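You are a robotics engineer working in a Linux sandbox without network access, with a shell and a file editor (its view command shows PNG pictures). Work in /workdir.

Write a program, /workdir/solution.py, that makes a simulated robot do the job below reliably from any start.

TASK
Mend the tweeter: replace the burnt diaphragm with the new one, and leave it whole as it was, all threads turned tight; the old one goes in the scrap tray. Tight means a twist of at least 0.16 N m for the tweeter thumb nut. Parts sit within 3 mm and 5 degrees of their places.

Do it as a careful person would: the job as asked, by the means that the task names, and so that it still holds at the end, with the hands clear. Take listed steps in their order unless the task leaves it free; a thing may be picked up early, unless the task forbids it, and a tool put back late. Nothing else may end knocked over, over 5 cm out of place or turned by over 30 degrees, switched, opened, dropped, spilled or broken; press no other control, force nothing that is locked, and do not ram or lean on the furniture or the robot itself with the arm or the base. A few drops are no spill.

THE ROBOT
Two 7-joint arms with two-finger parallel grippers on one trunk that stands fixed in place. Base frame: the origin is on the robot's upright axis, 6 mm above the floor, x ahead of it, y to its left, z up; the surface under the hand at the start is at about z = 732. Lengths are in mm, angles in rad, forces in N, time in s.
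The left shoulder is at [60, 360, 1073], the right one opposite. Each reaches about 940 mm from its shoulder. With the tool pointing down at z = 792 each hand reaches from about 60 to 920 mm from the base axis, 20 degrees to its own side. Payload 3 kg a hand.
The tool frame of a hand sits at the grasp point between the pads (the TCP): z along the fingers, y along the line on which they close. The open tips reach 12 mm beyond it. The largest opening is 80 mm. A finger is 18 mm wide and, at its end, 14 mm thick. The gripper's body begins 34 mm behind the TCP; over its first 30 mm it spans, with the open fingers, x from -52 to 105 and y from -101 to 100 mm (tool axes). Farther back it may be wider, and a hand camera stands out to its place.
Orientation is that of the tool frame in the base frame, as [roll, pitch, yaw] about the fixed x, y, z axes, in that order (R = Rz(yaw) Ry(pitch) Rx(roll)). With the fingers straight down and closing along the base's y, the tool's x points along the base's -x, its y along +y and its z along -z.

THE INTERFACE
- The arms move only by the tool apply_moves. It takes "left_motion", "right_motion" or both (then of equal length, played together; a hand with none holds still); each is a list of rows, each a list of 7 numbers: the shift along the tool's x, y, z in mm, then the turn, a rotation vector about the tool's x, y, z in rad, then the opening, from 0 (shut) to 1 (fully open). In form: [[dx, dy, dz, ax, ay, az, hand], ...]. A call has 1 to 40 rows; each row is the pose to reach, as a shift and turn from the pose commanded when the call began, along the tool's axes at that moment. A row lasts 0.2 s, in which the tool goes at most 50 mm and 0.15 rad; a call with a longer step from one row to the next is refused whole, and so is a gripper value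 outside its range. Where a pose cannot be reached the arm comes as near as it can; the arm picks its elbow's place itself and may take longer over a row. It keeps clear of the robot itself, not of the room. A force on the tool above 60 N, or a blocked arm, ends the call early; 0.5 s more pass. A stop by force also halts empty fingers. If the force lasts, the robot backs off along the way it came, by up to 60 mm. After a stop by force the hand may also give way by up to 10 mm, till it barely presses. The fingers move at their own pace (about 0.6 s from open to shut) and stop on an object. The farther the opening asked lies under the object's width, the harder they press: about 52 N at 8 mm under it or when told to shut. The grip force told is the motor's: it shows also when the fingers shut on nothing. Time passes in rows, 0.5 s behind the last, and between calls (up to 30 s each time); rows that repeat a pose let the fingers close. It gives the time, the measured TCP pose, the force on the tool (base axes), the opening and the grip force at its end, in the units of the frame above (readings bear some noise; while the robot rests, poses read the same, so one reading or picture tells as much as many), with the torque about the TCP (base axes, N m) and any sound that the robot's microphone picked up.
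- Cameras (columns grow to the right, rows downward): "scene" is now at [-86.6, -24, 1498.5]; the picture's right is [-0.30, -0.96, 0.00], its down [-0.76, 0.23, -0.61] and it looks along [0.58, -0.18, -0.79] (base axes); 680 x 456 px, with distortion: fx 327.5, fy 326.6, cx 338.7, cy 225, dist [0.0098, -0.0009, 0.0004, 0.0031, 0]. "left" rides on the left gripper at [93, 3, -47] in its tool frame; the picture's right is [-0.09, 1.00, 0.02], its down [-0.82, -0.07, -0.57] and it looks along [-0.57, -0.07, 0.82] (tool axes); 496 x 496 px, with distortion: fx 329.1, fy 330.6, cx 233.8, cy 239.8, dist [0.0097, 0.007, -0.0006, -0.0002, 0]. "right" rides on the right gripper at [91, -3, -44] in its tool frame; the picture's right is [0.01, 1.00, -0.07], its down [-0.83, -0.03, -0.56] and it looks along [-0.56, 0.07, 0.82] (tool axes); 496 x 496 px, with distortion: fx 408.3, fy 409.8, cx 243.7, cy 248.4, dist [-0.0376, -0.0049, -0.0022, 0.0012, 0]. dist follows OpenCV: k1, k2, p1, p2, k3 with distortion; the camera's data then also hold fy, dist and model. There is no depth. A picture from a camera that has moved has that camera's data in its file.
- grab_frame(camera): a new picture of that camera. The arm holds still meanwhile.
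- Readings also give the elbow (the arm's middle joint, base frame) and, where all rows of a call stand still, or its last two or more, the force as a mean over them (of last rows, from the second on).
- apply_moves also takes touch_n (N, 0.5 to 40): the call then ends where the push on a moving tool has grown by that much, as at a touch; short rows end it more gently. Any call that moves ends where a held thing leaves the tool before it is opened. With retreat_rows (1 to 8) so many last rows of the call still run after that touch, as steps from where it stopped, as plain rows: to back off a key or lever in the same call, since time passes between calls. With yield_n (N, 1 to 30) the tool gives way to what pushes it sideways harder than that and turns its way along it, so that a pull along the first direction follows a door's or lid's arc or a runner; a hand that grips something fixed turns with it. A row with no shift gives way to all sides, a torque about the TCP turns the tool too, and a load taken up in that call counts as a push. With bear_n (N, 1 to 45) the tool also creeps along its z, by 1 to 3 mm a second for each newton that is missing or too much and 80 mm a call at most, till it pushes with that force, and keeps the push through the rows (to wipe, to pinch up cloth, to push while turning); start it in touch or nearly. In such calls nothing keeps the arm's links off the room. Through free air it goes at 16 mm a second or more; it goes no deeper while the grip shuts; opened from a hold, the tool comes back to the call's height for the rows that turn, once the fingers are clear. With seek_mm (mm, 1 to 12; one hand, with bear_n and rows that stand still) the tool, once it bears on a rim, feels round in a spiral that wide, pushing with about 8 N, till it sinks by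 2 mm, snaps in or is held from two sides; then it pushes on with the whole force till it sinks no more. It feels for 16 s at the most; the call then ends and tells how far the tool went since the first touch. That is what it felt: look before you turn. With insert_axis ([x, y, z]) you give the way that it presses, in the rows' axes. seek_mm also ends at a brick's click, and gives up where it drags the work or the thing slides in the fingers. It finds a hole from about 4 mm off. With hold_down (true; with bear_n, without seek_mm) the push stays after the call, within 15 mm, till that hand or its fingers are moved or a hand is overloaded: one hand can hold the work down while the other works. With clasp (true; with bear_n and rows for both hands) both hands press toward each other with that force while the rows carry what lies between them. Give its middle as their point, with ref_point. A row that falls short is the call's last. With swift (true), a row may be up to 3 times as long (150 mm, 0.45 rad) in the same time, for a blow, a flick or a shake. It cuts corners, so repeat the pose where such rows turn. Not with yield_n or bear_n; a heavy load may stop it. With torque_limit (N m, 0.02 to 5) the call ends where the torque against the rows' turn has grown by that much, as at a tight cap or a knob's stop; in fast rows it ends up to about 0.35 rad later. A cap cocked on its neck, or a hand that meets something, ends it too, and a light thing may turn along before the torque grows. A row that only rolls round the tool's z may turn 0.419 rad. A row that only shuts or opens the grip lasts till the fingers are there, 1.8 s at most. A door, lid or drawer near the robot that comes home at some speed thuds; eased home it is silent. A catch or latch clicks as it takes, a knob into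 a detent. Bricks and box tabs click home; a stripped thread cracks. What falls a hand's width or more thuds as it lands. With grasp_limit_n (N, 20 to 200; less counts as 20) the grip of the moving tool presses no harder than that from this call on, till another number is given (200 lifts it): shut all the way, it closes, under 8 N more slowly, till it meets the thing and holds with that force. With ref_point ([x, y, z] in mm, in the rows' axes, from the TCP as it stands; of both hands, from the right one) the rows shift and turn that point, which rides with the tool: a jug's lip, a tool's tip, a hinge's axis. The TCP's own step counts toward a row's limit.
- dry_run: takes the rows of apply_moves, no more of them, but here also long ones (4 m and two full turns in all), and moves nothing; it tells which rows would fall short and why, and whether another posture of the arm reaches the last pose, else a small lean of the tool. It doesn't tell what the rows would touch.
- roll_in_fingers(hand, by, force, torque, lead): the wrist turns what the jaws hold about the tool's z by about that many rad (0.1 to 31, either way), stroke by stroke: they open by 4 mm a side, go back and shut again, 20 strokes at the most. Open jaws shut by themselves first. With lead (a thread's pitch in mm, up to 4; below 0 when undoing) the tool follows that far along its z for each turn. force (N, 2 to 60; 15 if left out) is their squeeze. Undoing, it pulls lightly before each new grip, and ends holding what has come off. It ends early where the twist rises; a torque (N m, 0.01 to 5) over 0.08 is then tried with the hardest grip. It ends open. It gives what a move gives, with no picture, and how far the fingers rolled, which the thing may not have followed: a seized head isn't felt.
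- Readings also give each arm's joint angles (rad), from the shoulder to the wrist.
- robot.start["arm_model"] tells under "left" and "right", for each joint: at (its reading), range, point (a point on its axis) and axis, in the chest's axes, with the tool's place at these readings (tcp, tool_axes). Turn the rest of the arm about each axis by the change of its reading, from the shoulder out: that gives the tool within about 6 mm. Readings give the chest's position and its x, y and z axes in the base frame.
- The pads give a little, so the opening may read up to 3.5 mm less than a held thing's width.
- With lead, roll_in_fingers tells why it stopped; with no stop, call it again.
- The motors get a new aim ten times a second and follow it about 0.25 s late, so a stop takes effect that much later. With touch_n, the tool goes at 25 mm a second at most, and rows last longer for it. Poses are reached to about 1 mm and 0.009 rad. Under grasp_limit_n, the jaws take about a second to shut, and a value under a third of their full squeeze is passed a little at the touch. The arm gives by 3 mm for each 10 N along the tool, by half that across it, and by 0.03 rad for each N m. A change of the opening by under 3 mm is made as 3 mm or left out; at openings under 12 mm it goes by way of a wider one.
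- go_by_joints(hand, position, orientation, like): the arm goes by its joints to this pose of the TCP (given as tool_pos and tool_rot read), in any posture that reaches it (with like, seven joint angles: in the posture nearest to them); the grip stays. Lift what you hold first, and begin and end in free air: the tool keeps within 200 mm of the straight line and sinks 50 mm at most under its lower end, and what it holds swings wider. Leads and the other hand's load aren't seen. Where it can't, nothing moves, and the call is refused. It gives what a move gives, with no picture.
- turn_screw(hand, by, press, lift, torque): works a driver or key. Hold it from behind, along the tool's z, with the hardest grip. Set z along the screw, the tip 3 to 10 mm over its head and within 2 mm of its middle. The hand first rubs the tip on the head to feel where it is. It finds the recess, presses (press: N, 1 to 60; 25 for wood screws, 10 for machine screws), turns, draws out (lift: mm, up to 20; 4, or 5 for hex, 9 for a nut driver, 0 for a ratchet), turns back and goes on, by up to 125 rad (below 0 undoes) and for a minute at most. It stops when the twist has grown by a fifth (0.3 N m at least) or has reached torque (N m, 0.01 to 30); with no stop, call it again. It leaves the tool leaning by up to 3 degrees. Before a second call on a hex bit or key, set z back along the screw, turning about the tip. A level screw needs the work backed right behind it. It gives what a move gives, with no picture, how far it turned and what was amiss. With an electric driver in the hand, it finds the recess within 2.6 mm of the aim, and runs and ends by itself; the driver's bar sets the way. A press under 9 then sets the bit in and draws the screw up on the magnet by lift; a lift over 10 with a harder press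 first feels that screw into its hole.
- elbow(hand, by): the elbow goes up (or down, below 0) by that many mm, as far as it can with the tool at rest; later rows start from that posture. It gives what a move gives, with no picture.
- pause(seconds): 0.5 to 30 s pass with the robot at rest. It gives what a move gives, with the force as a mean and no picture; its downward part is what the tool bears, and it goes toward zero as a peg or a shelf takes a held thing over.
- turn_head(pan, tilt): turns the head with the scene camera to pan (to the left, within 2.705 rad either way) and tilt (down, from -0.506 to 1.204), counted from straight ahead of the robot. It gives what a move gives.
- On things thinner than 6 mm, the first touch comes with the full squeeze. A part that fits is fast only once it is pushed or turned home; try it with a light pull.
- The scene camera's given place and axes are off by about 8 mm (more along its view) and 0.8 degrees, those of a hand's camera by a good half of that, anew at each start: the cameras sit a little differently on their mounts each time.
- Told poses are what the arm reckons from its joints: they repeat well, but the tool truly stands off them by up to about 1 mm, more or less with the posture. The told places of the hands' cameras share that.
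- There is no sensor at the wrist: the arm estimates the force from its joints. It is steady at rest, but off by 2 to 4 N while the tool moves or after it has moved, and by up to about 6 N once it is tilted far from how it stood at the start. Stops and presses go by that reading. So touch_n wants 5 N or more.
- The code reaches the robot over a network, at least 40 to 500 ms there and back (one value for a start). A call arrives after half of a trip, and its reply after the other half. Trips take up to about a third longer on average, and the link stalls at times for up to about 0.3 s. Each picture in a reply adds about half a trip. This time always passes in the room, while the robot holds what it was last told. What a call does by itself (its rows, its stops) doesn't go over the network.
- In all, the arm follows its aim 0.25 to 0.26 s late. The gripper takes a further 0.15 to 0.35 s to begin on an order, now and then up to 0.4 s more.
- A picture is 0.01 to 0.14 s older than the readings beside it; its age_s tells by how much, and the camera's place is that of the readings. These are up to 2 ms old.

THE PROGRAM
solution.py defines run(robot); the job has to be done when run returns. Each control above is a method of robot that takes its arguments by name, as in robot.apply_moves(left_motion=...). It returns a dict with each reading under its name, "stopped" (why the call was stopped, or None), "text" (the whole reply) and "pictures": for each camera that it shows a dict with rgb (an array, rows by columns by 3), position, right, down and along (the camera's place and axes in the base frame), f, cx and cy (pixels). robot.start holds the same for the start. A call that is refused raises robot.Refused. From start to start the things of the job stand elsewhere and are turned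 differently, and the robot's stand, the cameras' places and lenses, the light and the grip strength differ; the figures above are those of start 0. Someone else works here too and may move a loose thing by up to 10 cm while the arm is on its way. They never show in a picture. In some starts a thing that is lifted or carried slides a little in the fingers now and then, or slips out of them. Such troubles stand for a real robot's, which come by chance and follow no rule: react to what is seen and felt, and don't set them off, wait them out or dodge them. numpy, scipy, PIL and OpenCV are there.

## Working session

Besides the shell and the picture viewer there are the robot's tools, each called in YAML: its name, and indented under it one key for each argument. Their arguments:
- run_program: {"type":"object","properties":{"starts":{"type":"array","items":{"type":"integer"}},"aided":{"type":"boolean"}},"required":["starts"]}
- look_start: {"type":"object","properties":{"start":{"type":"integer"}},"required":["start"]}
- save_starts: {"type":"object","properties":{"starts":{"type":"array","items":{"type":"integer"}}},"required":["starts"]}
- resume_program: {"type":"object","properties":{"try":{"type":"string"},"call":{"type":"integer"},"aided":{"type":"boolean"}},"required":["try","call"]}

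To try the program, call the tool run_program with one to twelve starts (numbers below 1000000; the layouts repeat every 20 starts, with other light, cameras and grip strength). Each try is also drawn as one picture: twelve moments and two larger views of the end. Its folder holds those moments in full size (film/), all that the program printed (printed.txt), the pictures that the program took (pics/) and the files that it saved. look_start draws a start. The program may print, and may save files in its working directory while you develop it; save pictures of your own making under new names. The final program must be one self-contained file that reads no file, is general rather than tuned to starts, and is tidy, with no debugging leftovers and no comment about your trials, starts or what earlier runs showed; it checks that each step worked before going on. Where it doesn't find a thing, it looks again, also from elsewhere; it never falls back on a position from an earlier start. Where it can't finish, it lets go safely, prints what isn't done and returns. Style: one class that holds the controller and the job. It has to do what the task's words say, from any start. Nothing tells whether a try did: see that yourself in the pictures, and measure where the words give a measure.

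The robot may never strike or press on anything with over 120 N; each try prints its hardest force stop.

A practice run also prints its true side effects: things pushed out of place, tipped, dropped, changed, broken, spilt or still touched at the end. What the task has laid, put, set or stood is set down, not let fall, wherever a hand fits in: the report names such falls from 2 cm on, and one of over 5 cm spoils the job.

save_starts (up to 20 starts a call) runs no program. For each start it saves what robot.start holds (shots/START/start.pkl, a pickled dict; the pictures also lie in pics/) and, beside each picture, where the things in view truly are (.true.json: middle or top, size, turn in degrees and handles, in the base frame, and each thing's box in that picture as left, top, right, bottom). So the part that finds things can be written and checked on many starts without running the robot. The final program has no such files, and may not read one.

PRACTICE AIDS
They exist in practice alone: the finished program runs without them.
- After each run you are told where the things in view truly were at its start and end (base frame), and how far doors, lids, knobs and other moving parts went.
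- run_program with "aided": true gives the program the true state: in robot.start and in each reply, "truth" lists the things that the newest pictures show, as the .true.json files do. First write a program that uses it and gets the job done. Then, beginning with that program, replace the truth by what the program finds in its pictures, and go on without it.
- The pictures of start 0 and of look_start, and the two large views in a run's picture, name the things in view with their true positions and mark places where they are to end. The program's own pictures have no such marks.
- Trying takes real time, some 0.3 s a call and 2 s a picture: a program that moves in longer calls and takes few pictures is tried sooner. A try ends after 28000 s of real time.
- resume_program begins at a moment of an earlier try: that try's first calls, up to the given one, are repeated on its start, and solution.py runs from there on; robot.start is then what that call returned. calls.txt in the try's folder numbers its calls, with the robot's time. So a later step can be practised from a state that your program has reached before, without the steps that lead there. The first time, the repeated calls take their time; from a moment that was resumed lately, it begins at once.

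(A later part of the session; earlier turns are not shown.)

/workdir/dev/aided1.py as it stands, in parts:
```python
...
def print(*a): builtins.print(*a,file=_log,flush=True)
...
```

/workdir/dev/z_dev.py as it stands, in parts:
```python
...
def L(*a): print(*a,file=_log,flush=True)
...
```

```bash
cd /workdir && sed -n 470,560p src/e_job.py; cat src/a_head.py src/b_shapes.py src/d_map.py
```

```text
        return SHAPES[kind_of(name)][-1].high * self.scale + GRASPS[kind_of(name)].over

    def seat_grasp(self, name, turn=0.0):
        """The hand's pose for a part on the tweeter, with the fingers clear of neck, studs and nuts."""
        at = self.magnet @ self.fitted.get(name, self.seat(name)) @ pose(z=self.grasp_height(name))
        across = np.pi / 2 if name == "cover" and not NUTS.keys() & self.fitted.keys() else 0
        usual = easy_yaw(self.home, heading(self.home) + across, np.pi)
        return pose(*at[:3, 3], usual + wrapped(heading(self.magnet) + across - usual, np.pi) + turn)

    def loose_grasp(self, name):
        """The hand's pose for a loose part, however it lies: across its topmost drum, as nearly along it as can be.

        If there is room, the cover's ears point along the fingers' line, where the camera sees both.
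        """
        at, top = self.loose[name], SHAPES[kind_of(name)][-1]
        middle, opening = (top.low + top.high) / 2 * self.scale, self.width(name) + 14
        floor = np.vstack(bodies(name, at, self.scale))[:, 2].min()
        first = np.arctan2(at[2, 1], at[2, 0]) if tilt(at) > 0.1 else 0.0
        hands, costs = [], []
        for spin, lean in product(first + np.arange(24) * np.pi / 12, np.arange(-18, 30) * np.pi / 24):
            hand = at @ pose(z=middle, yaw=spin, pitch=lean) @ pose(z=9 if lean else self.grasp_height(name) - middle)
            if tilt(hand) < 0.42 and wrist_strain(hand) < 2.6:
                short = max(floor + 1.5 - lowest(hand, fingertips(opening)), self.bench + 3 - lowest(hand, PALM), 0)
                repeats = sum(apart(hand, miss) < 12 and abs(heading(inv(miss) @ hand)) < 0.4 for miss in self.misses)
                hands.append(pose(z=short) @ hand)
                costs.append((2 + 3 * abs(lean - 0.3) if lean else 0) + short + 6 * repeats + 0.02 * wrist_strain(hand)
                             + 0.1 * abs(np.cos(spin)) * (name == "cover"))
        return self.roomiest(hands, costs, opening, name)

    def reach(self, name, slack=14, turn=0.0):
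        """Bring the open fingers round a part, on the tweeter or wherever it lies."""
        def grasp():
            return self.seat_grasp(name, turn) if name in self.fitted else self.loose_grasp(name)

        self.let_go()
        in_sight = self.hover(name, grasp)
        if name in self.fitted and self.seen.shares[name] < 0.4:
            del self.fitted[name]
            self.dropped[name] = self.magnet[:2, 3]
            raise Setback(f"the {name} is not in its place")
        goal, self.opening = grasp(), self.width(name) + slack
        self.sink(goal, 35)
        if name in self.loose:
            self.misses.append(goal)
        if in_sight:
            self.check_unmoved(name)
        if self.move(goal, 3, touch_n=TOUCH):
            if self.hand[2, 3] > goal[2, 3] + 3:
                self.loose.pop(name, None)
                raise Setback(f"the fingers met something on the way down to the {name}")
            self.move(pose(z=1) @ self.hand, 3)

    def close_on(self, name):
        """Shut the fingers on the part between them; where they catch on its seat, once more a little higher."""
        opening = self.opening
        self.grip(0, grasp_limit_n=GRASPS[kind_of(name)].force)
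        if self.gap > self.width(name) + 3:
            self.play([pose(), pose(z=2), pose(z=2), pose(z=2)], [opening, opening, 0, 0])
        if abs(self.gap - self.width(name)) > 4:
            self.loose.pop(name, None)
            raise Setback(f"the fingers did not get hold of the {name}")
        self.misses = []

    def lift(self, name, at):
        """Take up the gripped part, whose pose is at, after noting how it sits in the fingers."""
        within = inv(self.hand) @ at
        within[1, 3] = 0
        view = self.look()
        shifts = np.arange(-4, 4.1, 0.4)[:, None] * [0, 0, 1]
        merits = likeness(view, [(name, self.hand @ within)], self.scale, shifts @ self.hand[:3, :3].T)
        within = pose(*shifts[merits.argmax()]) @ within
        numbers, _ = fit([view], lambda n: ([(name, self.hand @ pose(*n[:4]) @ within)], self.scale + n[4]),
                         [0, 1, 2, 0.03 * (name == "cover"), 0.02])
        self.held = SimpleNamespace(name=name, gap=self.gap, scale=self.scale + numbers[4],
                                    pose=pose(*numbers[:4]) @ within)
        self.loose.pop(name, None)
        self.fitted.pop(name, None)
        self.move(pose(z=GRASPS[kind_of(name)].entry * self.scale + 3) @ self.hand, 2.5)
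        self.rise()

    def take(self, name):
        """Get a part upright into the fingers.  One that has fallen over is first stood up on the mat."""
        for _ in range(5):
            if name in NUTS and name in self.fitted:
                self.unscrew(name)
            elif not self.held:
                self.reach(name)
                self.close_on(name)
                self.lift(name, self.magnet @ self.seen.parts[name] if name in self.fitted else self.loose[name])
            if tilt(self.held.pose) < 0.1:
                return
"""Mend a horn tweeter: undo its two thumb nuts, lift off the throat cover, swap the burnt
diaphragm for the new one, and put everything together again with the nuts tight.

The head camera finds the work mat.  The right hand does the work; its camera is calibrated on
the tweeter and then measures every part before it is taken, in the fingers, and once it is put.
Lengths are in mm and angles in rad; a pose is a 4 x 4 matrix.
"""
from contextlib import suppress
from itertools import product
from types import SimpleNamespace

import cv2
import numpy as np
from numpy.linalg import inv, norm
from scipy import ndimage
from scipy.optimize import least_squares
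from scipy.spatial.transform import Rotation

# ---------------------------------------------------------------------------- the parts
# Their sizes are in hundredths of the magnet's width; the scale is measured.
PLATE = 32.4        # the magnet's top plate over the bench
STUD_OUT = 41.0     # a stud from the magnet's axis
STUD_TOP = 18.0     # a stud's tip over the plate
EAR = 5.1           # thickness of the cover's ears


def drum(radius, low, high, edges, bore=0.0, x=0.0, painted=True):
    """An upright cylinder.  Its clear edges: t(op), b(ottom), s(ides), h(ole)."""
    return SimpleNamespace(radius=radius, low=low, high=high, edges=edges, bore=bore, x=x, painted=painted)


SHAPES = {
    "magnet": [drum(50.0, -PLATE, 0.0, "t", painted=False), drum(28.0, 0.0, 2.2, "tbh", 25.2, painted=False),
               *(drum(2.7, 0.0, STUD_TOP, "st", x=x, painted=False) for x in (STUD_OUT, -STUD_OUT))],
    "cover": [drum(35.6, 0.0, 4.8, "tb", painted=False), drum(31.2, 4.8, 19.7, "ts"),
              *(drum(8.6, 0.0, EAR, "tbh", 3.2, x) for x in (STUD_OUT, -STUD_OUT)), drum(16.2, 19.7, 41.8, "th", 11.3)],
    "nut": [drum(6.4, 0.0, 17.5, "bsh", 2.85), drum(9.8, 17.5, 27.3, "tbsh", 2.85)],
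    "diaphragm": [drum(24.7, 0.0, 10.6, "tbsh", 17.3)],
}

# A part is held by its topmost drum: the grasp point over that drum's top (mm), the squeeze (N),
# and how far over its seat the part first meets the tweeter.
GRASPS = {"cover": SimpleNamespace(over=-7.0, force=45, entry=STUD_TOP),
          "nut": SimpleNamespace(over=1.0, force=40, entry=STUD_TOP - EAR),
          "diaphragm": SimpleNamespace(over=6.0, force=25, entry=2.2)}
# The bulk of a thing: the height of its middle over its foot, and its radius.
BULKS = {kind: SimpleNamespace(middle=middle, radius=radius) for kind, middle, radius in (
    ("tweeter", 55, 32), ("magnet", 25, 50), ("cover", 16, 32), ("nut", 15, 11), ("diaphragm", 5.3, 25),
    ("tray", 10, 45))}
TRAY_FLOOR, TRAY_RIM, TRAY_HALF = 4.0, 22.0, 58.0       # the scrap tray, roughly, in mm
NUTS = {"first nut": STUD_OUT, "second nut": -STUD_OUT}


def kind_of(name):
    return name.split()[-1]


# ---------------------------------------------------------------------------- the bench from above
CELL = 4.0
CELLS = np.stack(np.meshgrid(np.arange(200, 1000, CELL), np.arange(-680, 320, CELL), indexing="ij"), axis=-1)


def from_above(view, image, z):
    """An image of the view as a map over CELLS, taking all that it shows to lie at height z."""
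    return sample(image, project(view, np.dstack([CELLS, np.full(CELLS.shape[:2], z)])))


def ring_mean(chart, inner, outer):
    """For each cell the mean over the cells from inner to outer mm away."""
    steps = np.arange(-int(outer / CELL), int(outer / CELL) + 1) * CELL
    away = np.hypot(*np.meshgrid(steps, steps))
    ring = (away >= inner) & (away <= outer)
    return cv2.filter2D(np.float32(chart), -1, np.float32(ring / ring.sum()), borderType=cv2.BORDER_CONSTANT)


def away_from(place):
    return norm(CELLS - place[:2], axis=-1)


def best_cell(merit):
    return CELLS.reshape(-1, 2)[merit.argmax()]


def largest_patch(cells):
    patches, _ = ndimage.label(ndimage.binary_opening(cells, iterations=2))
    return patches == 1 + np.bincount(patches.ravel(), minlength=2)[1:].argmax()


def bare_mat(views, bench):
    """The cells in which any of the views shows the work mat: the largest patch of the commonest green."""
    shown = np.array([from_above(view, view.clear, bench) > 0.99 for view in views])
    logs = np.array([cv2.GaussianBlur(from_above(view, view.logs, bench), (0, 0), 0.8) for view in views])
    hues = logs[..., ::2] - logs[..., 1:2]
    green = np.clip(np.minimum(-hues[..., 0], 0.1 - hues[..., 1]), 0, 0.3) * np.exp(logs[..., 1]) * shown
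    middle = away_from(best_cell(ring_mean(green.max(axis=0), 0, 200))) < 200
    alike = norm(hues - np.median(hues[shown & middle], axis=0), axis=-1) < 0.08
    bright = logs[..., 1] > np.median(logs[shown & middle][:, 1]) - 0.8
    return largest_patch((alike & bright & shown).any(axis=0))


def blobs(chart, radius, mat):
    """Patches of a map that are about so large and stand alone, as (merit, place); mat round them counts."""
    merit = ring_mean(chart, 0, radius) - ring_mean(chart, radius + 15, radius + 35)
    merit *= 0.2 + ring_mean(mat, radius + 20, radius + 50)
    found = []
    while merit.max() > 0.05 and len(found) < 3:
        found.append((merit.max(), best_cell(merit)))
        merit *= away_from(found[-1][1]) > 2 * radius
    return found


def lumps(views, name, around, scale, others, mat):
    """The middles of the lumps of space, near a point of the bench, that have a part's colour from several sides."""
    near, levels = away_from(around) < 130, np.arange(2, 110, CELL)
    points = np.array([(*cell, around[2] + z) for cell in CELLS[near] for z in levels])
    votes = np.zeros(len(points))
    for view in views:
        pixels = project(view, points)
        painted = sample(cv2.GaussianBlur(view.paints[kind_of(name)], (0, 0), 2), pixels) > 0.25
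        seen = (sample(view.clear, pixels) > 0.99) & unhidden(points, view.camera[:3, 3], others, scale)
        votes += seen * np.where(painted, 1, -1)
    solid, chart, radius = np.maximum(votes - 1, 0), np.zeros(near.shape), BULKS[kind_of(name)].radius * scale
    chart[near] = solid.reshape(-1, len(levels)).sum(axis=1)
    return [np.average(points, axis=0, weights=solid * (norm(points[:, :2] - place, axis=1) < radius + 12))
            for _, place in blobs(chart, radius, mat)]


def tray_in(view, bench):
    """The pose of the square yellow tray if the view shows all of it, else None."""
    yellow = view.paints["tray"] * view.clear
    cells = largest_patch(ndimage.binary_fill_holes(from_above(view, yellow, bench + 3) > 0.5)
                          & ndimage.binary_fill_holes(from_above(view, yellow, bench + TRAY_RIM) > 0.5))
    if not cells.any():
        return None
    middle, sides, degrees = cv2.minAreaRect(np.float32(CELLS[cells]))
    square = 80 < min(sides) and max(sides) < min(min(sides) + 12, 140)
    return pose(*middle, bench, np.radians(degrees)) if square else None
```

```bash
cd /workdir && cat src/c_vision.py
```

```text
# ---------------------------------------------------------------------------- poses
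def pose(x=0.0, y=0.0, z=0.0, yaw=0.0, pitch=0.0, roll=0.0):
    out = np.eye(4)
    out[:3, :3] = Rotation.from_euler("xyz", [roll, pitch, yaw]).as_matrix()
    out[:3, 3] = x, y, z
    return out


def carried(by, points):
    """The points of a frame, seen from outside of it."""
    return np.asarray(points, float) @ by[:3, :3].T + by[:3, 3]


def heading(of):
    return np.arctan2(of[1, 0], of[0, 0])


def tilt(of):
    return np.arccos(np.clip(of[2, 2], -1, 1))


def apart(one, other):
    """The level distance between two poses."""
    return norm(one[:2, 3] - other[:2, 3])


def wrapped(angle, period=2 * np.pi):
    return (angle + period / 2) % period - period / 2


def lattice(xs, ys, zs):
    return np.stack(np.meshgrid(xs, ys, zs, indexing="ij"), axis=-1).reshape(-1, 3)


def spokes(count, first=0.0):
    angles = first + np.arange(count) * 2 * np.pi / count
    return np.stack([np.cos(angles), np.sin(angles), 0 * angles], axis=1)


# ---------------------------------------------------------------------------- pictures
def ramp(values, low, high):
    return np.clip((values - low) / (high - low), 0, 1)


def make_view(picture):
    """A picture with its camera, its maps of colour and its maps of edges."""
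    u, _, vt = np.linalg.svd(np.array([picture["right"], picture["down"], picture["along"]], float).T)
    camera = pose(*picture["position"])
    camera[:3, :3] = u @ vt
    rgb = np.asarray(picture["rgb"], np.float32)
    logs = np.log(cv2.GaussianBlur(rgb, (0, 0), 0.8) + 6)
    red, blue = logs[..., 0] - logs[..., 1], logs[..., 2] - logs[..., 1]
    yellow = ramp(-blue, 0.35, 0.6) * ramp(red, -0.2, -0.08) * ramp(-red, -0.65, -0.45)
    paints = {"cover": ramp(blue - red, 0.2, 0.4) * ramp(blue, 0.04, 0.14), "nut": yellow, "tray": yellow,
              "diaphragm": ramp(red, 0.25, 0.5) * ramp(blue + red, 0.0, 0.25)}
    tone = cv2.GaussianBlur(16 * np.sqrt(rgb + 4), (0, 0), 0.7)
    dy, dx = np.gradient(tone, axis=(0, 1))
    tensor = np.stack([dx * dx - dy * dy, 2 * dx * dy, dx * dx + dy * dy], axis=-1).sum(axis=2)
    return SimpleNamespace(
        camera=camera, logs=logs, paints=paints, tone=tone,
        grain=cv2.GaussianBlur(tensor[..., :2] / (tensor[..., 2:] + 25), (0, 0), 1.5),
        focal=np.array([picture["f"], picture.get("fy", picture["f"])]),
        centre=np.array([picture["cx"], picture["cy"]]), dist=np.array(picture.get("dist", np.zeros(5)), float),
        clear=np.pad(np.ones((rgb.shape[0] - 6, rgb.shape[1] - 6), np.float32), 3))


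def corrected(view, errors):
    """The view with the errors of its camera's pose (six numbers) and focal length (a share) put right."""
    return SimpleNamespace(**{**vars(view), "camera": view.camera @ pose(*errors[:6]),
                              "focal": view.focal * (1 + errors[6])})


def project(view, points):
    local = (np.asarray(points, float) - view.camera[:3, 3]) @ view.camera[:3, :3]
    depth = np.maximum(local[..., 2], 1.0)
    x, y = local[..., 0] / depth, local[..., 1] / depth
    r2 = np.minimum(x * x + y * y, 2.5)
    k1, k2, p1, p2, k3 = view.dist
    radial = 1 + r2 * (k1 + r2 * (k2 + r2 * k3)) + 2 * np.clip(p1 * y + p2 * x, -0.1, 0.1)
    return np.stack([x * radial + p2 * r2, y * radial + p1 * r2], axis=-1) * view.focal + view.centre


def sample(image, pixels):
    """The image at these pixels, zero outside of it."""
    flat = np.clip(pixels.reshape(-1, 2), -9, 9999).astype(np.float32)
    table = np.pad(flat, ((0, 1024 - len(flat) % 1024), (0, 0))).reshape(-1, 1024, 2)
    values = cv2.remap(image, table, None, cv2.INTER_LINEAR)
    return values.reshape(-1, *image.shape[2:])[:len(flat)].reshape(*pixels.shape[:-1], *image.shape[2:])


def masked(view, blocks):
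    """The view without the pixels that these convex bodies (lists of corners) cover."""
    clear = view.clear.copy()
    for corners in blocks:
        hull = cv2.convexHull(project(view, corners).astype(np.int32))
        cv2.fillConvexPoly(clear, hull, 0)
        cv2.polylines(clear, [hull], True, 0, 7)
    return SimpleNamespace(**{**vars(view), "clear": clear})


def finger_bodies(hand, gap):
    return [carried(hand, [(x, side * (gap / 2 + y), z) for z, *ys in levels for y in ys for x in (-10, 10)])
            for side in (-1, 1) for levels in (((-10, 0, 15), (10, 0, 18)), ((10, 0, 18), (28, 4, 30)))]


def bodies(name, at, scale):
    """A thing as convex bodies."""
    if name == "tray":
        return [carried(at, lattice([-TRAY_HALF, TRAY_HALF], [-TRAY_HALF, TRAY_HALF], [0, TRAY_RIM]))]
    return [carried(at, np.vstack([spokes(16) * part.radius + [part.x, 0, z] for z in (part.low, part.high)]) * scale)
            for part in SHAPES[kind_of(name)]]


# ---------------------------------------------------------------------------- fitting shapes
# A scene is a list of (name of a shape, its pose); "others" is one whose shapes only stand in the way.
NO_SHIFT = np.zeros((1, 3))


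def unhidden(points, eye, scene, scale):
    """Which of the points no drum of the scene hides from the eye."""
    seen = np.ones(len(points), bool)
    for name, at in scene:
        back = inv(at)
        start = carried(back, points) / scale
        way = carried(back, eye) / scale - start
        way /= norm(way, axis=1, keepdims=True)
        level = way[:, 0] ** 2 + way[:, 1] ** 2 + 1e-12
        for part in SHAPES[kind_of(name)]:
            off = start[:, :2] - [part.x, 0]
            middle = -(off * way[:, :2]).sum(axis=1) / level
            half = np.sqrt(np.maximum(middle ** 2 - ((off ** 2).sum(axis=1) - part.radius ** 2) / level, 0))
            ends = (np.array([[part.low], [part.high]]) - start[:, 2]) / (way[:, 2] + 1e-12)
            enter = np.maximum(np.maximum(middle - half, ends.min(axis=0)), 0)
            seen &= np.minimum(middle + half, ends.max(axis=0)) - enter < 0.7
    return seen


def outline(view, scene, index, scale):
    """Points on the visible edges of one shape (in its own frame), and the edges' normals in the picture."""
    name, at = scene[index]
    eye = carried(inv(at), view.camera[:3, 3]) / scale
    points, tangents = [], []
    for part in SHAPES[kind_of(name)]:
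        for mark, radius, z in (("t", part.radius, part.high), ("b", part.radius, part.low),
                                ("h", part.bore, part.high), ("h", part.bore, part.low)):
            if mark in part.edges:
                rays = spokes(int(10 + 2 * radius), -heading(at))
                points.append(rays * radius + [part.x, 0, z])
                tangents.append(np.cross([0, 0, 1], rays))
        away = np.hypot(eye[0] - part.x, eye[1])
        if "s" in part.edges and away > 1.3 * part.radius:
            heights = np.arange(part.low + 1, part.high - 0.5, 1.3)[:, None] * [0, 0, 1]
            for side in (-1, 1):
                angle = np.arctan2(eye[1], eye[0] - part.x) + side * np.arccos(part.radius / away)
                points.append(heights + [part.x + part.radius * np.cos(angle), part.radius * np.sin(angle), 0])
                tangents.append(0 * heights + [0, 0, 1])
    points, tangents = np.vstack(points), np.vstack(tangents)
    world = carried(at, points * scale)
    along = project(view, carried(at, (points + 0.1 * tangents) * scale)) - project(view, world)
    normals = along[:, ::-1] * [1, -1] / (norm(along, axis=1, keepdims=True) + 1e-9)
    seen = unhidden(world, view.camera[:3, 3], scene, scale)
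    return points[seen], normals[seen]


def nearest_edges(view, pixels, normals, reach):
    """For each pixel the distance along its normal to the likeliest edge, and how sure that edge is."""
    steps = np.arange(-reach - 1, reach + 1.01, 0.5)
    line = pixels[:, None] + steps[:, None] * normals[:, None]
    aside = (normals[:, ::-1] * [1, -1])[:, None]
    tones = sum(sample(view.tone, line + shift * aside) for shift in (-1, 0, 1)) / 3
    slope = norm(tones[:, 2:] - tones[:, :-2], axis=2)
    before, here, after = slope[:, :-2], slope[:, 1:-1], slope[:, 2:]
    merit = np.sqrt(here) * (here >= before) * (here > after) * np.exp(-0.7 * (steps[2:-2] / reach) ** 2)
    best = np.arange(len(pixels)), merit.argmax(axis=1)
    a, b, c = before[best], here[best], after[best]
    distance = steps[2:-2][best[1]] + 0.25 * np.clip((c - a) / np.maximum(2 * b - a - c, 1e-6), -1, 1)
    return distance, ramp(b, 2.5, 9.0) * (merit[best] > 0)


def fit(views, build, spread, others=()):
    """Adjust the numbers of build(numbers) -> (scene, scale), from zero on, till its edges lie on the views'.

    spread tells how large each number may be.  Gives the numbers and, for each shape, the share
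    of its edges that was found.
    """
    numbers = np.zeros(len(spread))
    steps = np.diag(spread)[np.flatnonzero(spread)]

    def misses(values):
        scene, scale = build(values)
        return np.concatenate([((project(view, carried(scene[index][1], points * scale)) - goals) * normals).sum(axis=1)
                               for view, index, points, normals, goals in lines])

    for reach in (7, 4, 3, 2):
        scene, scale = build(numbers)
        lines, marks = [], []
        for view, index in product(views, range(len(scene))):
            points, normals = outline(view, [*scene, *others], index, scale)
            pixels = project(view, carried(scene[index][1], points * scale))
            distance, sure = nearest_edges(view, pixels, normals, reach)
            lines.append((view, index, points, normals, pixels + distance[:, None] * normals))
            marks.append([sure, sample(view.clear, pixels) > 0.99, np.full(len(points), index)])
        sure, shown, owner = np.hstack(marks)
        miss = misses(numbers)
        slopes = np.array([(misses(numbers + 1e-3 * step) - miss) / 1e-3 for step in steps])
        for _ in range(4):
            weighted = slopes * sure * shown / (1 + (miss / (0.3 * reach)) ** 2) / 2
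            numbers -= steps.T @ np.linalg.solve(weighted @ slopes.T + np.eye(len(steps)),
                                                 weighted @ miss + steps @ numbers / (steps ** 2).sum(axis=1))
            miss = misses(numbers)
    owned = shown * (owner == np.arange(len(scene))[:, None])
    return numbers, owned @ ((sure > 0.05) & (np.abs(miss) < 1.4)) / np.maximum(owned.sum(axis=1), 20 * len(views))


def skin(view, scene, index, scale):
    """The visible painted points of one shape, in the base frame."""
    name, at = scene[index]
    rings = [np.empty((0, 3))]
    for part in SHAPES[kind_of(name)]:
        if part.painted:
            rays = spokes(int(8 + part.radius), -heading(at))
            rings += [rays * (part.radius - 2.5) + [part.x, 0, z] for z in (part.low, part.high)]
            rings.append(rays * part.radius + [part.x, 0, (part.low + part.high) / 2])
    world = carried(at, np.vstack(rings) * scale)
    return world[unhidden(world, view.camera[:3, 3], scene, scale)]


def painted_share(view, scene, index, scale, shifts=NO_SHIFT):
    """The share of one shape that shows its own colour, for each shift of it."""
    pixels = project(view, skin(view, scene, index, scale) + shifts[:, None])
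    if not pixels.size:
        return np.zeros(len(shifts))
    paint, clear = sample(view.paints[kind_of(scene[index][0])], pixels), sample(view.clear, pixels)
    return (paint * clear).sum(axis=1) / np.maximum(clear.sum(axis=1), 0.4 * clear.shape[1])


def likeness(view, scene, scale, shifts=NO_SHIFT, others=()):
    """How well edges and colours agree with the view, for each shift of the scene."""
    edges, colours = [], []
    for index, (_, at) in enumerate(scene):
        points, normals = outline(view, [*scene, *others], index, scale)
        pixels = project(view, carried(at, points * scale) + shifts[:, None])
        doubled = np.stack([normals[:, 0] ** 2 - normals[:, 1] ** 2, 2 * normals.prod(axis=1)], axis=1)
        edges.append((sample(view.grain, pixels) * doubled).sum(axis=2) * sample(view.clear, pixels))
        colours.append(painted_share(view, [*scene, *others], index, scale, shifts))
    edges = np.hstack(edges)
    return edges.sum(axis=1) / max(edges.shape[1], 50) + 0.4 * np.mean(colours, axis=0)


def placed(parts, at):
    return [(name, at @ within) for name, within in parts.items()]


def search(view, parts, guess, scale, reach, swing=0.0):
    """The likeliest pose of a group of shapes within reach and swing of the guess, and its likeness."""
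    steps = np.arange(-reach, reach + 0.1, 1.5)
    grid = lattice(steps, steps, [0.0]) @ guess[:3, :3].T
    shifted = pose(*grid[likeness(view, placed(parts, guess), scale, grid).argmax()]) @ guess
    turns = np.linspace(-swing, swing, 2 * int(swing / 0.04) + 1)
    merits = [likeness(view, placed(parts, shifted @ pose(yaw=turn)), scale)[0] - 0.003 * abs(turn) for turn in turns]
    return shifted @ pose(yaw=turns[np.argmax(merits)]), max(merits)


def locate(views, name, middles, scale, others):
    """The pose of a part that lies in any way with its middle near one of these points, or None."""
    foot = pose(z=-BULKS[kind_of(name)].middle * scale)

    def merit(at, shifts=NO_SHIFT):
        return sum(likeness(view, [(name, at @ foot)], scale, shifts, others) for view in views)

    rough, fine, centre = [], [], middles.mean(axis=0)
    for pitch in np.linspace(0, np.pi, 13):
        for yaw in np.linspace(0, 2 * np.pi, int(22 * np.sin(pitch)) + 1, endpoint=False):
            merits = merit(pose(*centre, yaw, pitch), middles - centre)
            rough.append((merits.max(), pose(*middles[merits.argmax()], yaw, pitch)))
    for _, at in sorted(rough, key=lambda trial: -trial[0])[:12]:
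        for _ in range(2):
            if name == "cover":
                at = max((at @ pose(yaw=spin) for spin in np.arange(0, np.pi, 0.06)), key=merit)
            numbers, shares = fit(views, lambda n: ([(name, at @ pose(*n) @ foot)], scale),
                                  [3, 3, 3, 0.1 * (name == "cover"), 0.15, 0.15], others)
            at = at @ pose(*numbers)
        fine.append((merit(at)[0], shares[0], at @ foot))
    _, share, at = max(fine, key=lambda trial: trial[0])
    paint = np.median([painted_share(view, [(name, at), *others], 0, scale) for view in views])
    return at if share > 0.6 and paint > 0.3 else None


def shiny_side(views, at, scale):
    """Of a diaphragm's face that the views show best: whether it is the top of this pose, and whether it is bright."""
    middle = at @ pose(z=BULKS["diaphragm"].middle * scale)
    eyes = [carried(inv(middle), view.camera[:3, 3]) for view in views]
    view, eye = max(zip(views, eyes), key=lambda pair: abs(pair[1][2]) / norm(pair[1]))
    face = middle @ pose(z=np.sign(eye[2]) * BULKS["diaphragm"].middle * scale)
    dome, rim = (np.median(sample(view.logs, project(view, carried(face, spokes(24) * radius * scale))), axis=0)
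                 for radius in (7, 21))
    return eye[2] > 0, dome[1] > rim[0] - 0.6


def whole_tweeter(view, guess, swing):
    """The whole tweeter's pose and scale as they seem in an uncalibrated view, or None."""
    def parts(scale, rises=(0, 0)):
        nuts = {nut: pose(x * scale, 0, EAR * scale + rise) for (nut, x), rise in zip(NUTS.items(), rises)}
        return {"magnet": pose(), "cover": pose(), **nuts}

    def build(numbers):
        return placed(parts(scale + numbers[4], numbers[5:]), at @ pose(*numbers[:4])), scale + numbers[4]

    trials = [(*search(view, dict.fromkeys(("magnet", "cover"), pose()), guess, scale, 27), scale)
              for scale in np.arange(0.88, 1.35, 0.04)]
    at, _, scale = max(trials, key=lambda trial: trial[1])
    at, _ = search(view, parts(scale), at, scale, 1.5, swing)
    numbers, shares = fit([view], build, [3, 3, 0, 0.1, 0.05, 1, 1])
    return (at @ pose(*numbers[:4]), scale + numbers[4]) if shares.mean() > 0.55 else None
```

```bash
cd /workdir && cat dev/mk.sh dev/z_dev.py dev/x_inj.py dev/ed.py dev/res.py dev/sum.py dev/walk.py dev/t7.py dev/seg.sh; ls runs | tail -20
```

```text
#!/bin/sh
cd /workdir; cat src/[a-e]_*.py > solution.py; [ "$1" = final ] || cat dev/z_dev.py $1 >> solution.py; python -m py_compile solution.py; wc -l solution.py


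# ======== development harness
import pickle as _pk, time as _time, traceback as _tb, functools as _ft
np.set_printoptions(precision=2, suppress=True, linewidth=250)
LIMIT=4200; _log=open('log.txt','w'); _t0=_time.time()
def L(*a): print(*a,file=_log,flush=True)
def P(m): return 'None' if m is None else '(%.1f %.1f %.1f y%.1f t%.1f)'%(*m[:3,3],np.degrees(heading(m)),np.degrees(tilt(m)))
_SH={'horn tweeter magnet':'mag','throat cover':'cov','tweeter thumb nut':'nut','new diaphragm':'new','burnt diaphragm':'old','scrap tray':'tray'}
class Spy:
    def __init__(s,r): s.r=r; s.start=r.start; s.Refused=r.Refused; s.n=0; s.truth={}; s.shown={}; s.last=r.start; s.job=None; s.tr(r.start)
    def tr(s,d):
        t=d.get('truth')
        if t is None: return
        if isinstance(t,dict): t=t['things']
        T={}
        for x in t: T.setdefault(x['name'],[]).append(x)
        s.truth.update(T); out=[]
        for k,l in T.items():
            if k in _SH:
                txt=_SH[k]+' '.join('[%d %d %d y%d t%d]'%(*(x.get('centre') or x['top'])[:2],x['foot_top_z'][0],x['yaw'],x.get('tilt',0)) for x in l)
                if s.shown.get(k)!=txt: s.shown[k]=txt; out.append(txt)
        if out: L('        TRUE',*out)
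    def go_by_joints(s,**kw): return s.apply_moves(_f='go_by_joints',**kw)
    def apply_moves(s,_f='apply_moves',**kw):
        if _time.time()-_t0>LIMIT: raise RuntimeError('dev time limit')
        s.n+=1; d=getattr(s.r,_f)(**kw); s.last=d
        if _f!='apply_moves': kw={'J':1}
        ex=[l for l in d['text'].split('\n') if not l.startswith(('time_s','left_','right_','chest','head pan','right joints','left joints'))]
        h=pose(*d['right_tool_pos'],*d['right_tool_rot'][::-1])@DOWN
        L('    #%d t%.0f'%(s.n,d['time_s']),len(kw.get('right_motion',[])),{k:v for k,v in kw.items() if 'motion' not in k} or '',P(h),'F',d['right_contact_force'],'Mz',d['right_moment'][2],'g',d['right_finger_gap'],d['right_gripper_force'],'ey%d j%.1f/%.1f'%(d['right_elbow'][1],d['right_joint angles'][0],d['right_joint angles'][6]),(d['stopped'] or '')[:130].replace('(right hand): the force on the tool changed by as much as was asked; the commanded pose now lies on the row','TOUCH'),ex or '')
        s.tr(d); return d
    def grab_frame(s,camera):
        s.n+=1; d=s.r.grab_frame(camera=camera); s.tr(d); L('    #%d pic'%s.n,camera)
        st={k:v for k,v in vars(s.job).items() if k!='robot'}
        _pk.dump({'pic':d['pictures'][camera],'truth':s.truth,'state':st,'read':{k:v for k,v in s.last.items() if k!='pictures'}},open('x_%03d.pkl'%s.n,'wb'))
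        return d
    def __getattr__(s,k):
        def f(**kw): s.n+=1; L('    #%d'%s.n,k,kw); return getattr(s.r,k)(**kw)
        return f
def _show(r):
    if isinstance(r,np.ndarray): return P(r) if r.shape==(4,4) else str(r)
    if isinstance(r,SimpleNamespace): return 'view' if hasattr(r,'logs') else _show(vars(r))
    if isinstance(r,dict): return '{'+' '.join(f'{k[:6]}:{_show(v)}' for k,v in r.items() if not(k=='magnet' and isinstance(v,np.ndarray)))+'}'
    if isinstance(r,(tuple,list)): return '['+' '.join(map(_show,r))+']'
    if isinstance(r,(float,np.floating)): return '%.3f'%r
    return 'fn' if callable(r) else str(r)
def _wrap(name,before=False,after=None):
    f=getattr(TweeterRepair,name,None)
    if f is None: return
    def g(self,*a,**k):
        if before: L('==',name,_show(a),'real %.0f'%(_time.time()-_t0))
        r=f(self,*a,**k)
        if not before: L('  >',name,_show([x for x in a if isinstance(x,(str,int,float,np.integer))]),'->',_show(r),after(self,*a) if after else '')
        return r
    setattr(TweeterRepair,name,g)
for _n in 'survey take_off scrap put_on screw_on finish take unscrew hunt set_down park reach'.split(): _wrap(_n,True)
for _n in 'see_loose feel_down twist_firmly sits_well'.split(): _wrap(_n)
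_wrap('inspect',after=lambda s,n,p:(p,P(s.loose.get(n))))
_st=TweeterRepair.see_tweeter
def _see(self,*a,**k):
    r=_st(self,*a,**k)
    L('  > tw',*([P(r.pose)]+['%s(%.1f %.1f %.1f)%.2f'%(n[:3],*r.parts[n][:3,3]-self.seat(n)[:3,3],r.shares[n]) if n!='magnet' else '%.2f'%r.shares[n] for n in r.parts if r.shares[n]>0] if r else ['NONE'])); return r
TweeterRepair.see_tweeter=_see
_wrap('calibrate',after=lambda s,*a:(P(s.magnet),'%.4f %.1f'%(s.scale,s.bench),str(s.lens*[1,1,1,1e3,1e3,1e3,100])))
_wrap('watch_nut',after=lambda s,n:'RISE %.2f'%s.rise_of(n))
_wrap('see_held',after=lambda s,*a:_show(s.held)); _wrap('lift',after=lambda s,*a:_show(s.held))
_si=Setback.__init__
_sb=[]
def _sinit(self,*a):
    _sb.append(a)
    if len(_sb)>14: raise RuntimeError('dev: too many setbacks')
    L('!! SETBACK',*a); Exception.__init__(self,*a)
Setback.__init__=_sinit
def run(robot):
    spy=Spy(robot); job=spy.job=TweeterRepair(spy)
    try: job.run()
    except Exception: L(_tb.format_exc()); print(_tb.format_exc()[-200:])
    L('END real %.0f cpu %.0f'%(_time.time()-_t0,_time.process_time()))

# ==== injected drops
import random as _rnd
_am=Spy.apply_moves
def _inj(s,_f='apply_moves',**kw):
    if 'plan' not in vars(s):
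        s.rng=_rnd.Random(str(s.start['right_tool_pos'])+'SEED1'); s.cnt={}
        names=s.rng.sample(['first nut','second nut','cover','old diaphragm','new diaphragm'],3)
        s.plan={n:s.rng.randint(3,6 if 'dia' in n else 14) for n in names}; L('PLAN',s.plan)
    h=s.job.held
    if h and _f=='apply_moves' and 'touch_n' not in kw and 'right_motion' in kw:
        s.cnt[h.name]=s.cnt.get(h.name,0)+1
        if s.cnt[h.name]>=s.plan.get(h.name,999):
            del s.plan[h.name]; rows=[list(r) for r in kw['right_motion']]
            for r in rows: r[6]=min((h.gap+5)/80,1)
            L('INJECT',h.name); d=dict(_am(s,right_motion=rows)); d['stopped']='the held thing left the tool'; return d
    return _am(s,_f,**kw)
Spy.apply_moves=_inj
import re
def sub(f,a,b,cnt=1):
    s=open(f).read(); assert s.count(a)>=1,(f,a); assert cnt!=1 or s.count(a)==1,('many',a); open(f,'w').write(s.replace(a,b))
def method(name,new,f='/workdir/src/e_job.py',ind='    '):
    s=open(f).read()
    m=re.search(r'^%sdef %s\(.*?(?=^%s(def |@|# ---)|^\S|\Z)'%(ind,name,ind),s,re.S|re.M) if ind else re.search(r'^def %s\(.*?\n(?=^\S|\Z)'%name,s,re.S|re.M)
    assert m,name
    old=m.group(0); tail=old[len(old.rstrip('\n')):]
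    open(f,'w').write(s[:m.start()]+(new.strip('\n')+tail if new else '')+s[m.end():])
J='/workdir/src/e_job.py'; V='/workdir/src/c_vision.py'; B='/workdir/src/b_shapes.py'; M='/workdir/src/d_map.py'
# res.py RUN CALL NSTEPS [extra]: dev/x_res.py restores the state of the last picture up to CALL and skips NSTEPS steps
import sys,glob,pickle,base64,zlib
r,c,k=sys.argv[1],int(sys.argv[2]),int(sys.argv[3])
fs=sorted(glob.glob('/workdir/runs/%s/x_*.pkl'%r)); f=[f for f in fs if int(f.split('x_')[-1][:-4])>c][0] if len(sys.argv)<6 else '/workdir/runs/%s/x_%03d.pkl'%(r,int(sys.argv[5]))
st=pickle.load(open(f,'rb'))['state']; print(f,list(st['fitted']),list(st['loose']),st['held'] and st['held'].name)
open('/workdir/dev/x_res.py','w').write('''
import base64 as _b,zlib as _z
_ST=_pk.loads(_z.decompress(_b.b64decode(%r)))
_at=TweeterRepair.attempt; _cnt=[0]
def _att(self,*a):
    _cnt[0]+=1
    if _cnt[0]>%d: return _at(self,*a)
TweeterRepair.attempt=_att
def _clh(self):
    vars(self).update(_ST); h=self.held; self.held=None; self.note(self.robot.start); self.held=h; self.opening=0 if h else self.gap; self.robot.n=%d
TweeterRepair.clear_left_hand=_clh
'''%(base64.b64encode(zlib.compress(pickle.dumps(st))),k,c)+(open(sys.argv[4]).read() if len(sys.argv)>4 and sys.argv[4]!='-' else ''))
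import sys,glob,re
for d in sorted(glob.glob('/workdir/runs/%s_*'%sys.argv[1])):
    t=open(d+'/log.txt').read()
    ey=[int(x) for x in re.findall(r' ey(-?\d+) ',t)]
    n=re.findall(r'#(\d+) t(\d+)',t)[-1]
    tw=[x for x in re.findall(r'twist_firmly \[(\w+) nut -1[ \d]+\] -> \[(\S+) (\S+)\]',t)]
    print(d.split('/')[-1],'calls',n[0],'t',n[1],'ey',min(ey),'J',t.count("'J'"),(re.findall(r'END (.*)',t) or [''])[0],'seek',t.count('seek_mm'),'| tw',' '.join('%.2f'%float(a)+('T' if b=='True' else '') for p,a,b in tw))
    step=''; last=0
    for l in t.split('\n'):
        if l.startswith('== '): step=l[3:].split(' real')[0]
        m=re.match(r'\s+#(\d+)',l)
        if m: last=m.group(1)
        if l.startswith('  > inspect'): print('         #%s'%last,re.sub(r'\(array.*?\)|[\[\]]','',l[4:]))
        if l.startswith('!!') or 'Error' in l: print('     #%s'%last,step,l[:130].replace('!! SETBACK the','!').replace(' from the fingers',''))
        if re.search('crack|click|out of reach',l): print('     #%s'%last,step,l[l.rfind('['):][:140])
import sys,glob,re,numpy as np
# per phase of free strokes: largest nut offset along the pads, largest side force, walk of the nut
for d in sorted(sum((glob.glob('/workdir/runs/%s*'%a) for a in sys.argv[1:]),[])):
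    out=[];cur=[];h=None
    for l in list(open(d+'/log.txt'))+['== x']:
        m=re.match(r"\s+#(\d+) t\d+ (\d+) (\{.*?\})? ?\((\S+) (\S+) (\S+) y(\S+) t\S+\) F \[(\S+), (\S+), (\S+)\]",l)
        if m: h=[float(x) for x in m.groups()[3:]] if m[3] and 'grasp' in m[3] and int(m[2])>7 else None
        m=re.match(r"  > tw \((\S+) (\S+) \S+ y(\S+)",l)
        if m and h:
            x,y,a=map(float,m.groups()); k=float((re.findall(r"'(1\.\d+) 7",open(d+'/log.txt').read()) or [1.0275])[0]); u=41*k*np.array([np.cos(np.radians(a)),np.sin(np.radians(a))])
            n=min((np.array([x,y])+s*u for s in(1,-1)),key=lambda p:np.hypot(*(p-h[:2]))); c,s=np.cos(np.radians(h[3])),np.sin(np.radians(h[3])); o=n-h[:2]
            cur.append((o@[c,s],o@[-s,c],-h[4]*s+h[5]*c,*n)); h=None
        if l.startswith('== ') and cur:
            C=np.array(cur); cur=[]
            out.append('x%.1f y%.1f F%.0f w%.0f |'%(C[np.abs(C[:,0]).argmax(),0],C[:,1].mean(),C[:,2].mean(),np.hypot(*(C[-1,3:]-C[0,3:]))))
    print(d[-11:],*out)
exec(open('lib.py').read())
def job(f):
    d=pickle.load(open(f,'rb')); j=TweeterRepair.__new__(TweeterRepair); j.dropped={}; j.misses=[]; vars(j).update(d['state']); return j,d
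def P(m): return 'None' if m is None else '(%.1f %.1f %.1f y%.1f t%.1f)'%(*m[:3,3],np.degrees(heading(m)),np.degrees(tilt(m)))
if __name__=='__main__':
  for r in ('013_start62','013_start69','013_start76'):
    seen=set()
    for f in sorted(glob.glob('../runs/%s/x_*.pkl'%r)):
        j,d=job(f)
        if j.held and j.held.name not in seen:
            seen.add(j.held.name); t=time.time()
            print(r,j.held.name,'mag',P(j.magnet),'park',P(j.parking_pose()),'%.2fs'%(time.time()-t))
            for n in j.loose:
                if n!='tray':
                    t=time.time(); print('     ',n,P(j.loose[n]),P(j.loose_grasp(n)),'%.2fs'%(time.time()-t))
#!/bin/sh
# seg.sh run first last [width]
awk -v a=$2 -v b=$3 '/^    #[0-9]+/{n=substr($1,2)+0} n>=a&&n<=b' /workdir/runs/$1/log.txt | grep -v " pic right" | /workdir/dev/sl.sh ${4:-150}
015_start67
016_start67
017_start67
018_start61
018_start65
018_start66
018_start67
018_start73
018_start75
018_start78
018_start79
019_start61
019_start65
019_start66
019_start67
019_start73
019_start75
019_start78
019_start79
020_start73
```

```bash
cd /workdir && cat dev/sl.sh; dev/seg.sh 019_start73 100 132 170; python dev/walk.py 019 018 020
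```

```text
#!/bin/sh
sed "s/ (right hand)//; s/; the commanded pose.*//; s/\['stops so far: [0-9]*'\]//; s/'s line, as.*//; s/grasp_limit_n/gl/; s/  */ /g; s/ t0\.[0-9])/)/g; s/, / /g; s/ ey-[0-9]* j[-0-9.\/]*//" | cut -c1-${1:-170}
 #100 t211 2 (551.6 -249.6 891.2 y52.7 t2.4) F [-0.6 -1.1 0.4] Mz -0.13 g 28.4 0.1 
 > see_loose [first nut] -> (552.3 -248.5 733.6 y-67.0) 
== take_off [second nut] real 269
== take [second nut] real 269
== unscrew [second nut] real 269
== reach [second nut 8 -0.800] real 269
 #102 t212 5 (535.8 -119.6 892.5 y39.2) F [0.2 -1.2 1.4] Mz 0.11 g 28.4 0.2 
 #103 t213 1 (532.4 -94.6 892.5 y36.5) F [-0.3 -2.0 1.2] Mz -0.13 g 28.4 0.0 
 > tw (538.7 -53.0 766.9 y82.4) 0.97 cov(0.3 -0.0 0.0)0.96 sec(-0.0 -0.0 0.2)0.96
 #105 t214 1 (533.4 -94.5 892.4 y36.6) F [0.6 -1.8 1.2] Mz -0.05 g 28.4 0.0 
 #106 t216 3 (533.2 -95.4 835.8 y36.6) F [-0.7 -1.6 1.2] Mz -0.17 g 28.4 0.2 
 > tw (539.0 -53.1 766.9 y82.3) 0.89 cov(0.2 -0.0 0.0)0.91 sec(-0.0 -0.0 0.4)0.96
 #108 t219 12 {'touch_n': 8} (533.0 -94.6 800.9 y36.6) F [-0.4 -0.6 0.7] Mz 0.02 g 28.4 0.0 
 #109 t221 4 {'gl': 45} (533.0 -94.9 801.4 y36.7) F [0.2 -2.9 0.7] Mz -0.08 g 19.5 42.9 
 #110 t222 3 (533.0 -94.9 801.4 y36.7) F [-8.0 -6.9 23.5] Mz -0.07 g 19.5 42.4 
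 #111 t224 5 (533.0 -94.7 801.3 y51.8) F [-8.7 -6.1 23.6] Mz -0.04 g 19.5 42.8 
 TRUE nut[552 -248 732 y158 t0] [533 -95 772 y-83 t0]
 > tw (539.0 -53.5 766.9 y82.1) 0.98 cov(0.1 0.0 0.0)0.91 sec(-0.0 0.0 0.4)0.97
 > watch_nut [second nut] -> -0.006 RISE 0.39
 #113 t226 5 (532.9 -94.6 801.3 y67.1) F [-8.2 -5.9 24.1] Mz -0.15 g 19.5 43.0 
 TRUE nut[552 -248 732 y158 t0] [533 -95 772 y-68 t0]
 > tw (538.9 -53.6 766.9 y82.1) 0.98 cov(0.2 0.1 0.0)0.93 sec(-0.0 -0.0 0.4)0.99
 > watch_nut [second nut] -> 0.001 RISE 0.39
 #115 t228 3 (533.0 -94.6 801.3 y67.3) F [-0.2 -0.3 0.7] Mz -0.12 g 27.4 0.0 
 > twist_firmly [second nut 1 2] -> {twist:0.030 dragge:False} 
 #116 t238 29 {'gl': 40} (532.1 -94.3 802.2 y128.4) F [-4.6 -3.1 2.5] Mz -0.28 g 19.5 43.0 
 TRUE mag[538 -53 732 y-98 t0] cov[538 -53 766 y-98 t0] nut[552 -248 732 y158 t0] [532 -95 773 y-151 t0]
 > tw (538.6 -53.4 766.9 y81.6) 0.95 cov(0.2 0.0 0.0)0.92 sec(0.0 -0.0 0.9)0.90
 > watch_nut [second nut] -> -0.009 RISE 0.86
 #118 t249 31 {'gl': 40} (531.2 -94.6 802.4 y127.0) F [-5.0 -4.1 3.4] Mz -0.09 g 19.8 42.8 
 TRUE mag[538 -54 732 y-98 t0] nut[552 -248 732 y158 t0] [532 -96 774 y123 t0] old[539 -54 766 y-100 t0]
 > tw (538.2 -53.9 766.9 y81.7) 1.00 cov(0.3 0.0 0.0)0.83 sec(-0.0 -0.0 1.6)0.90
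 > watch_nut [second nut] -> 0.001 RISE 1.65
 #120 t260 31 {'gl': 40} (530.5 -94.7 802.7 y127.4) F [-7.4 -5.3 6.4] Mz -0.24 g 19.5 42.7 
 TRUE mag[537 -54 732 y-98 t0] cov[537 -54 766 y-98 t0] nut[552 -248 732 y158 t0] [532 -96 774 y44 t0] old[538 -54 766 y-100 t0]
 > tw (537.4 -54.4 766.9 y82.1) 0.98 cov(0.3 0.1 0.0)0.88 sec(0.0 -0.0 2.3)0.93
 > watch_nut [second nut] -> 0.008 RISE 2.25
 #122 t272 31 {'gl': 40} (531.2 -95.7 803.4 y127.8) F [-6.3 -6.7 5.3] Mz -0.16 g 19.5 43.3 
 TRUE mag[537 -55 732 y-97 t0] cov[537 -55 766 y-98 t0] nut[552 -248 732 y158 t0] [532 -97 775 y-36 t0] old[538 -55 766 y-99 t0]
 > tw (537.6 -55.4 766.9 y82.7) 0.94 cov(0.4 0.2 0.0)0.89 sec(0.0 -0.0 2.9)0.96
 > watch_nut [second nut] -> 0.010 RISE 2.93
 #124 t282 31 {'gl': 40} (530.9 -96.4 804.1 y129.0) F [-7.6 -6.7 4.4] Mz -0.2 g 19.8 43.3 
 TRUE mag[537 -57 732 y-96 t0] cov[537 -56 766 y-96 t0] nut[552 -248 732 y158 t0] [533 -99 776 y-114 t0] old[538 -57 766 y-98 t0]
 > tw (537.7 -57.2 766.9 y84.1) 0.94 cov(0.3 0.2 0.0)0.87 sec(0.0 -0.0 3.6)0.91
 > watch_nut [second nut] -> 0.024 RISE 3.64
 #126 t294 31 {'gl': 40} (533.6 -99.3 805.1 y129.4) F [-11.9 -10.1 14.3] Mz -0.11 g 19.5 43.0 
 TRUE mag[538 -61 732 y-92 t0] cov[538 -60 766 y-93 t0] nut[552 -248 732 y158 t0] [536 -103 776 y177 t0] old[538 -60 766 y-95 t0]
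 > tw (538.4 -60.9 766.9 y87.6) 0.97 cov(0.3 0.2 0.0)0.79 sec(0.0 -0.0 4.4)0.91
 > watch_nut [second nut] -> 0.062 RISE 4.43
 #128 t305 31 {'gl': 40} (534.6 -101.0 805.1 y133.9 t1.2) F [-10.5 -5.3 7.4] Mz -0.17 g 19.5 43.3 
 TRUE cov[537 -61 766 y-92 t0] nut[552 -248 732 y158 t0] [537 -104 777 y92 t1] old[538 -61 766 y-95 t0]
 > tw (538.1 -61.4 766.9 y88.4) 0.86 cov(0.3 0.3 0.0)0.90 sec(0.0 -0.0 4.9)0.90
 > watch_nut [second nut] -> 0.013 RISE 4.87
 #130 t316 31 {'gl': 40} (544.6 -104.7 808.3 y134.4) F [8.7 -5.1 3.8] Mz -0.26 g 0.0 29.6 
 TRUE mag[547 -75 732 y-17 t0] cov[545 -74 766 y-17 t3] nut[552 -248 732 y158 t0] [587 -88 777 y77 t0] old[547 -76 766 y-19 t0]
 > tw (546.7 -75.4 766.9 y121.0) 0.81 cov(-0.1 -0.0 0.0)0.66 sec(-0.0 0.0 3.6)0.60
!! SETBACK the fingers lost the second nut
 #132 t319 2 (543.5 -107.2 808.6 y134.2) F [-2.5 -7.9 2.4] Mz -0.18 g 9.2 0.1 
 TRUE mag[547 -75 732 y-16 t0] cov[547 -73 766 y-16 t4] nut[552 -248 732 y158 t0] [587 -87 777 y77 t0]
018_start61 x1.3 y-0.0 F2 w1 |
018_start65 x1.3 y-0.0 F-3 w2 |
018_start66 x0.4 y0.2 F2 w0 |
018_start67 x-0.8 y0.2 F1 w0 |
018_start73 x3.1 y-0.5 F-3 w4 |
018_start75 x0.5 y-0.1 F-2 w0 |
018_start78 x-0.3 y0.1 F-1 w0 |
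018_start79 x0.7 y0.2 F-1 w1 |
019_start61 x0.8 y0.1 F2 w1 | x2.5 y-0.1 F-1 w3 | x1.0 y0.2 F-0 w0 | x1.3 y-0.0 F2 w1 |
019_start65 x3.5 y-0.3 F-3 w5 | x-1.1 y-0.4 F2 w1 | x0.9 y-0.3 F2 w0 | x-1.2 y-0.1 F0 w0 |
019_start66 x0.5 y0.3 F1 w0 | x-0.8 y0.3 F0 w0 |
019_start67 x0.7 y0.3 F2 w0 | x0.9 y0.0 F1 w1 | x-1.5 y0.3 F-1 w0 | x0.4 y0.1 F-1 w0 |
019_start73 x2.8 y-0.2 F-5 w12 | x-21.5 y-1.5 F8 w40 | x0.3 y-0.4 F1 w0 | x1.4 y-0.4 F4 w0 | x0.4 y-0.2 F-0 w0 |
019_start75 x0.5 y-0.1 F-2 w0 | x-0.9 y-0.3 F0 w0 | x2.1 y-0.3 F2 w1 | x-1.1 y-0.4 F-3 w0 |
019_start78 x-1.0 y0.3 F0 w0 | x0.5 y0.3 F-3 w1 | x-1.1 y0.2 F0 w0 | x-1.0 y0.2 F3 w1 |
019_start79 x0.7 y0.1 F-1 w0 | x-1.0 y-0.1 F3 w0 | x0.6 y-0.0 F1 w1 | x0.6 y0.3 F-1 w0 |
020_start73
```

```bash
cd /workdir && cat > dev/slips.py <<'E'
import sys,glob,re
seen=set()
for d in sorted(sum((glob.glob('/workdir/runs/%s*'%a) for a in sys.argv[1:]),[])):
    try: L=open(d+'/log.txt').read().split('\n')
    except: continue
    for i,l in enumerate(L):
        if 'slipped' in l and l.startswith('!!') and not any('INJECT' in x for x in L[i-4:i]):
            j=i; calls=[]
            while j>0:
                j-=1
                m=re.match(r'\s+#(\d+) t(\d+) .*?\((\S+) (\S+) (\S+) y',L[j])
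                if m:
                    calls.append(m.groups())
                    if 'grasp_limit' in L[j]: break
            a,b=calls[-1],calls[0]
            print(d[-11:],l[15:32],'#'+b[0],'calls',len(calls)-1,'dt',int(b[1])-int(a[1]),'dz %.0f'%(float(b[4])-float(a[4])),'dxy %.0f'%((float(b[2])-float(a[2]))**2+(float(b[3])-float(a[3]))**2)**.5)
E
python dev/slips.py 0
```

```text
011_start61 first nut slipped #196 calls 2 dt 5 dz 129 dxy 149
013_start60 cover slipped fro #201 calls 1 dt 2 dz 86 dxy 1
013_start67 first nut slipped #64 calls 5 dt 11 dz 86 dxy 193
013_start71 second nut slippe #103 calls 3 dt 6 dz 82 dxy 1
013_start73 old diaphragm sli #157 calls 7 dt 9 dz 107 dxy 199
014_start60 first nut slipped #66 calls 5 dt 9 dz 57 dxy 223
014_start60 second nut slippe #347 calls 3 dt 5 dz 105 dxy 8
014_start65 first nut slipped #69 calls 5 dt 8 dz 58 dxy 159
014_start71 second nut slippe #111 calls 3 dt 5 dz 59 dxy 1
014_start71 second nut slippe #356 calls 1 dt 2 dz 17 dxy 1
014_start73 first nut slipped #63 calls 5 dt 9 dz 59 dxy 228
019_start61 first nut slipped #65 calls 3 dt 9 dz 59 dxy 1
019_start61 second nut slippe #149 calls 2 dt 7 dz 20 dxy 1
019_start65 second nut slippe #120 calls 2 dt 4 dz 16 dxy 1
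019_start65 second nut slippe #215 calls 6 dt 10 dz 114 dxy 199
019_start65 new diaphragm sli #392 calls 3 dt 5 dz 103 dxy 139
019_start67 new diaphragm sli #209 calls 5 dt 8 dz 18 dxy 2
019_start73 cover slipped fro #231 calls 2 dt 4 dz 70 dxy 0
```

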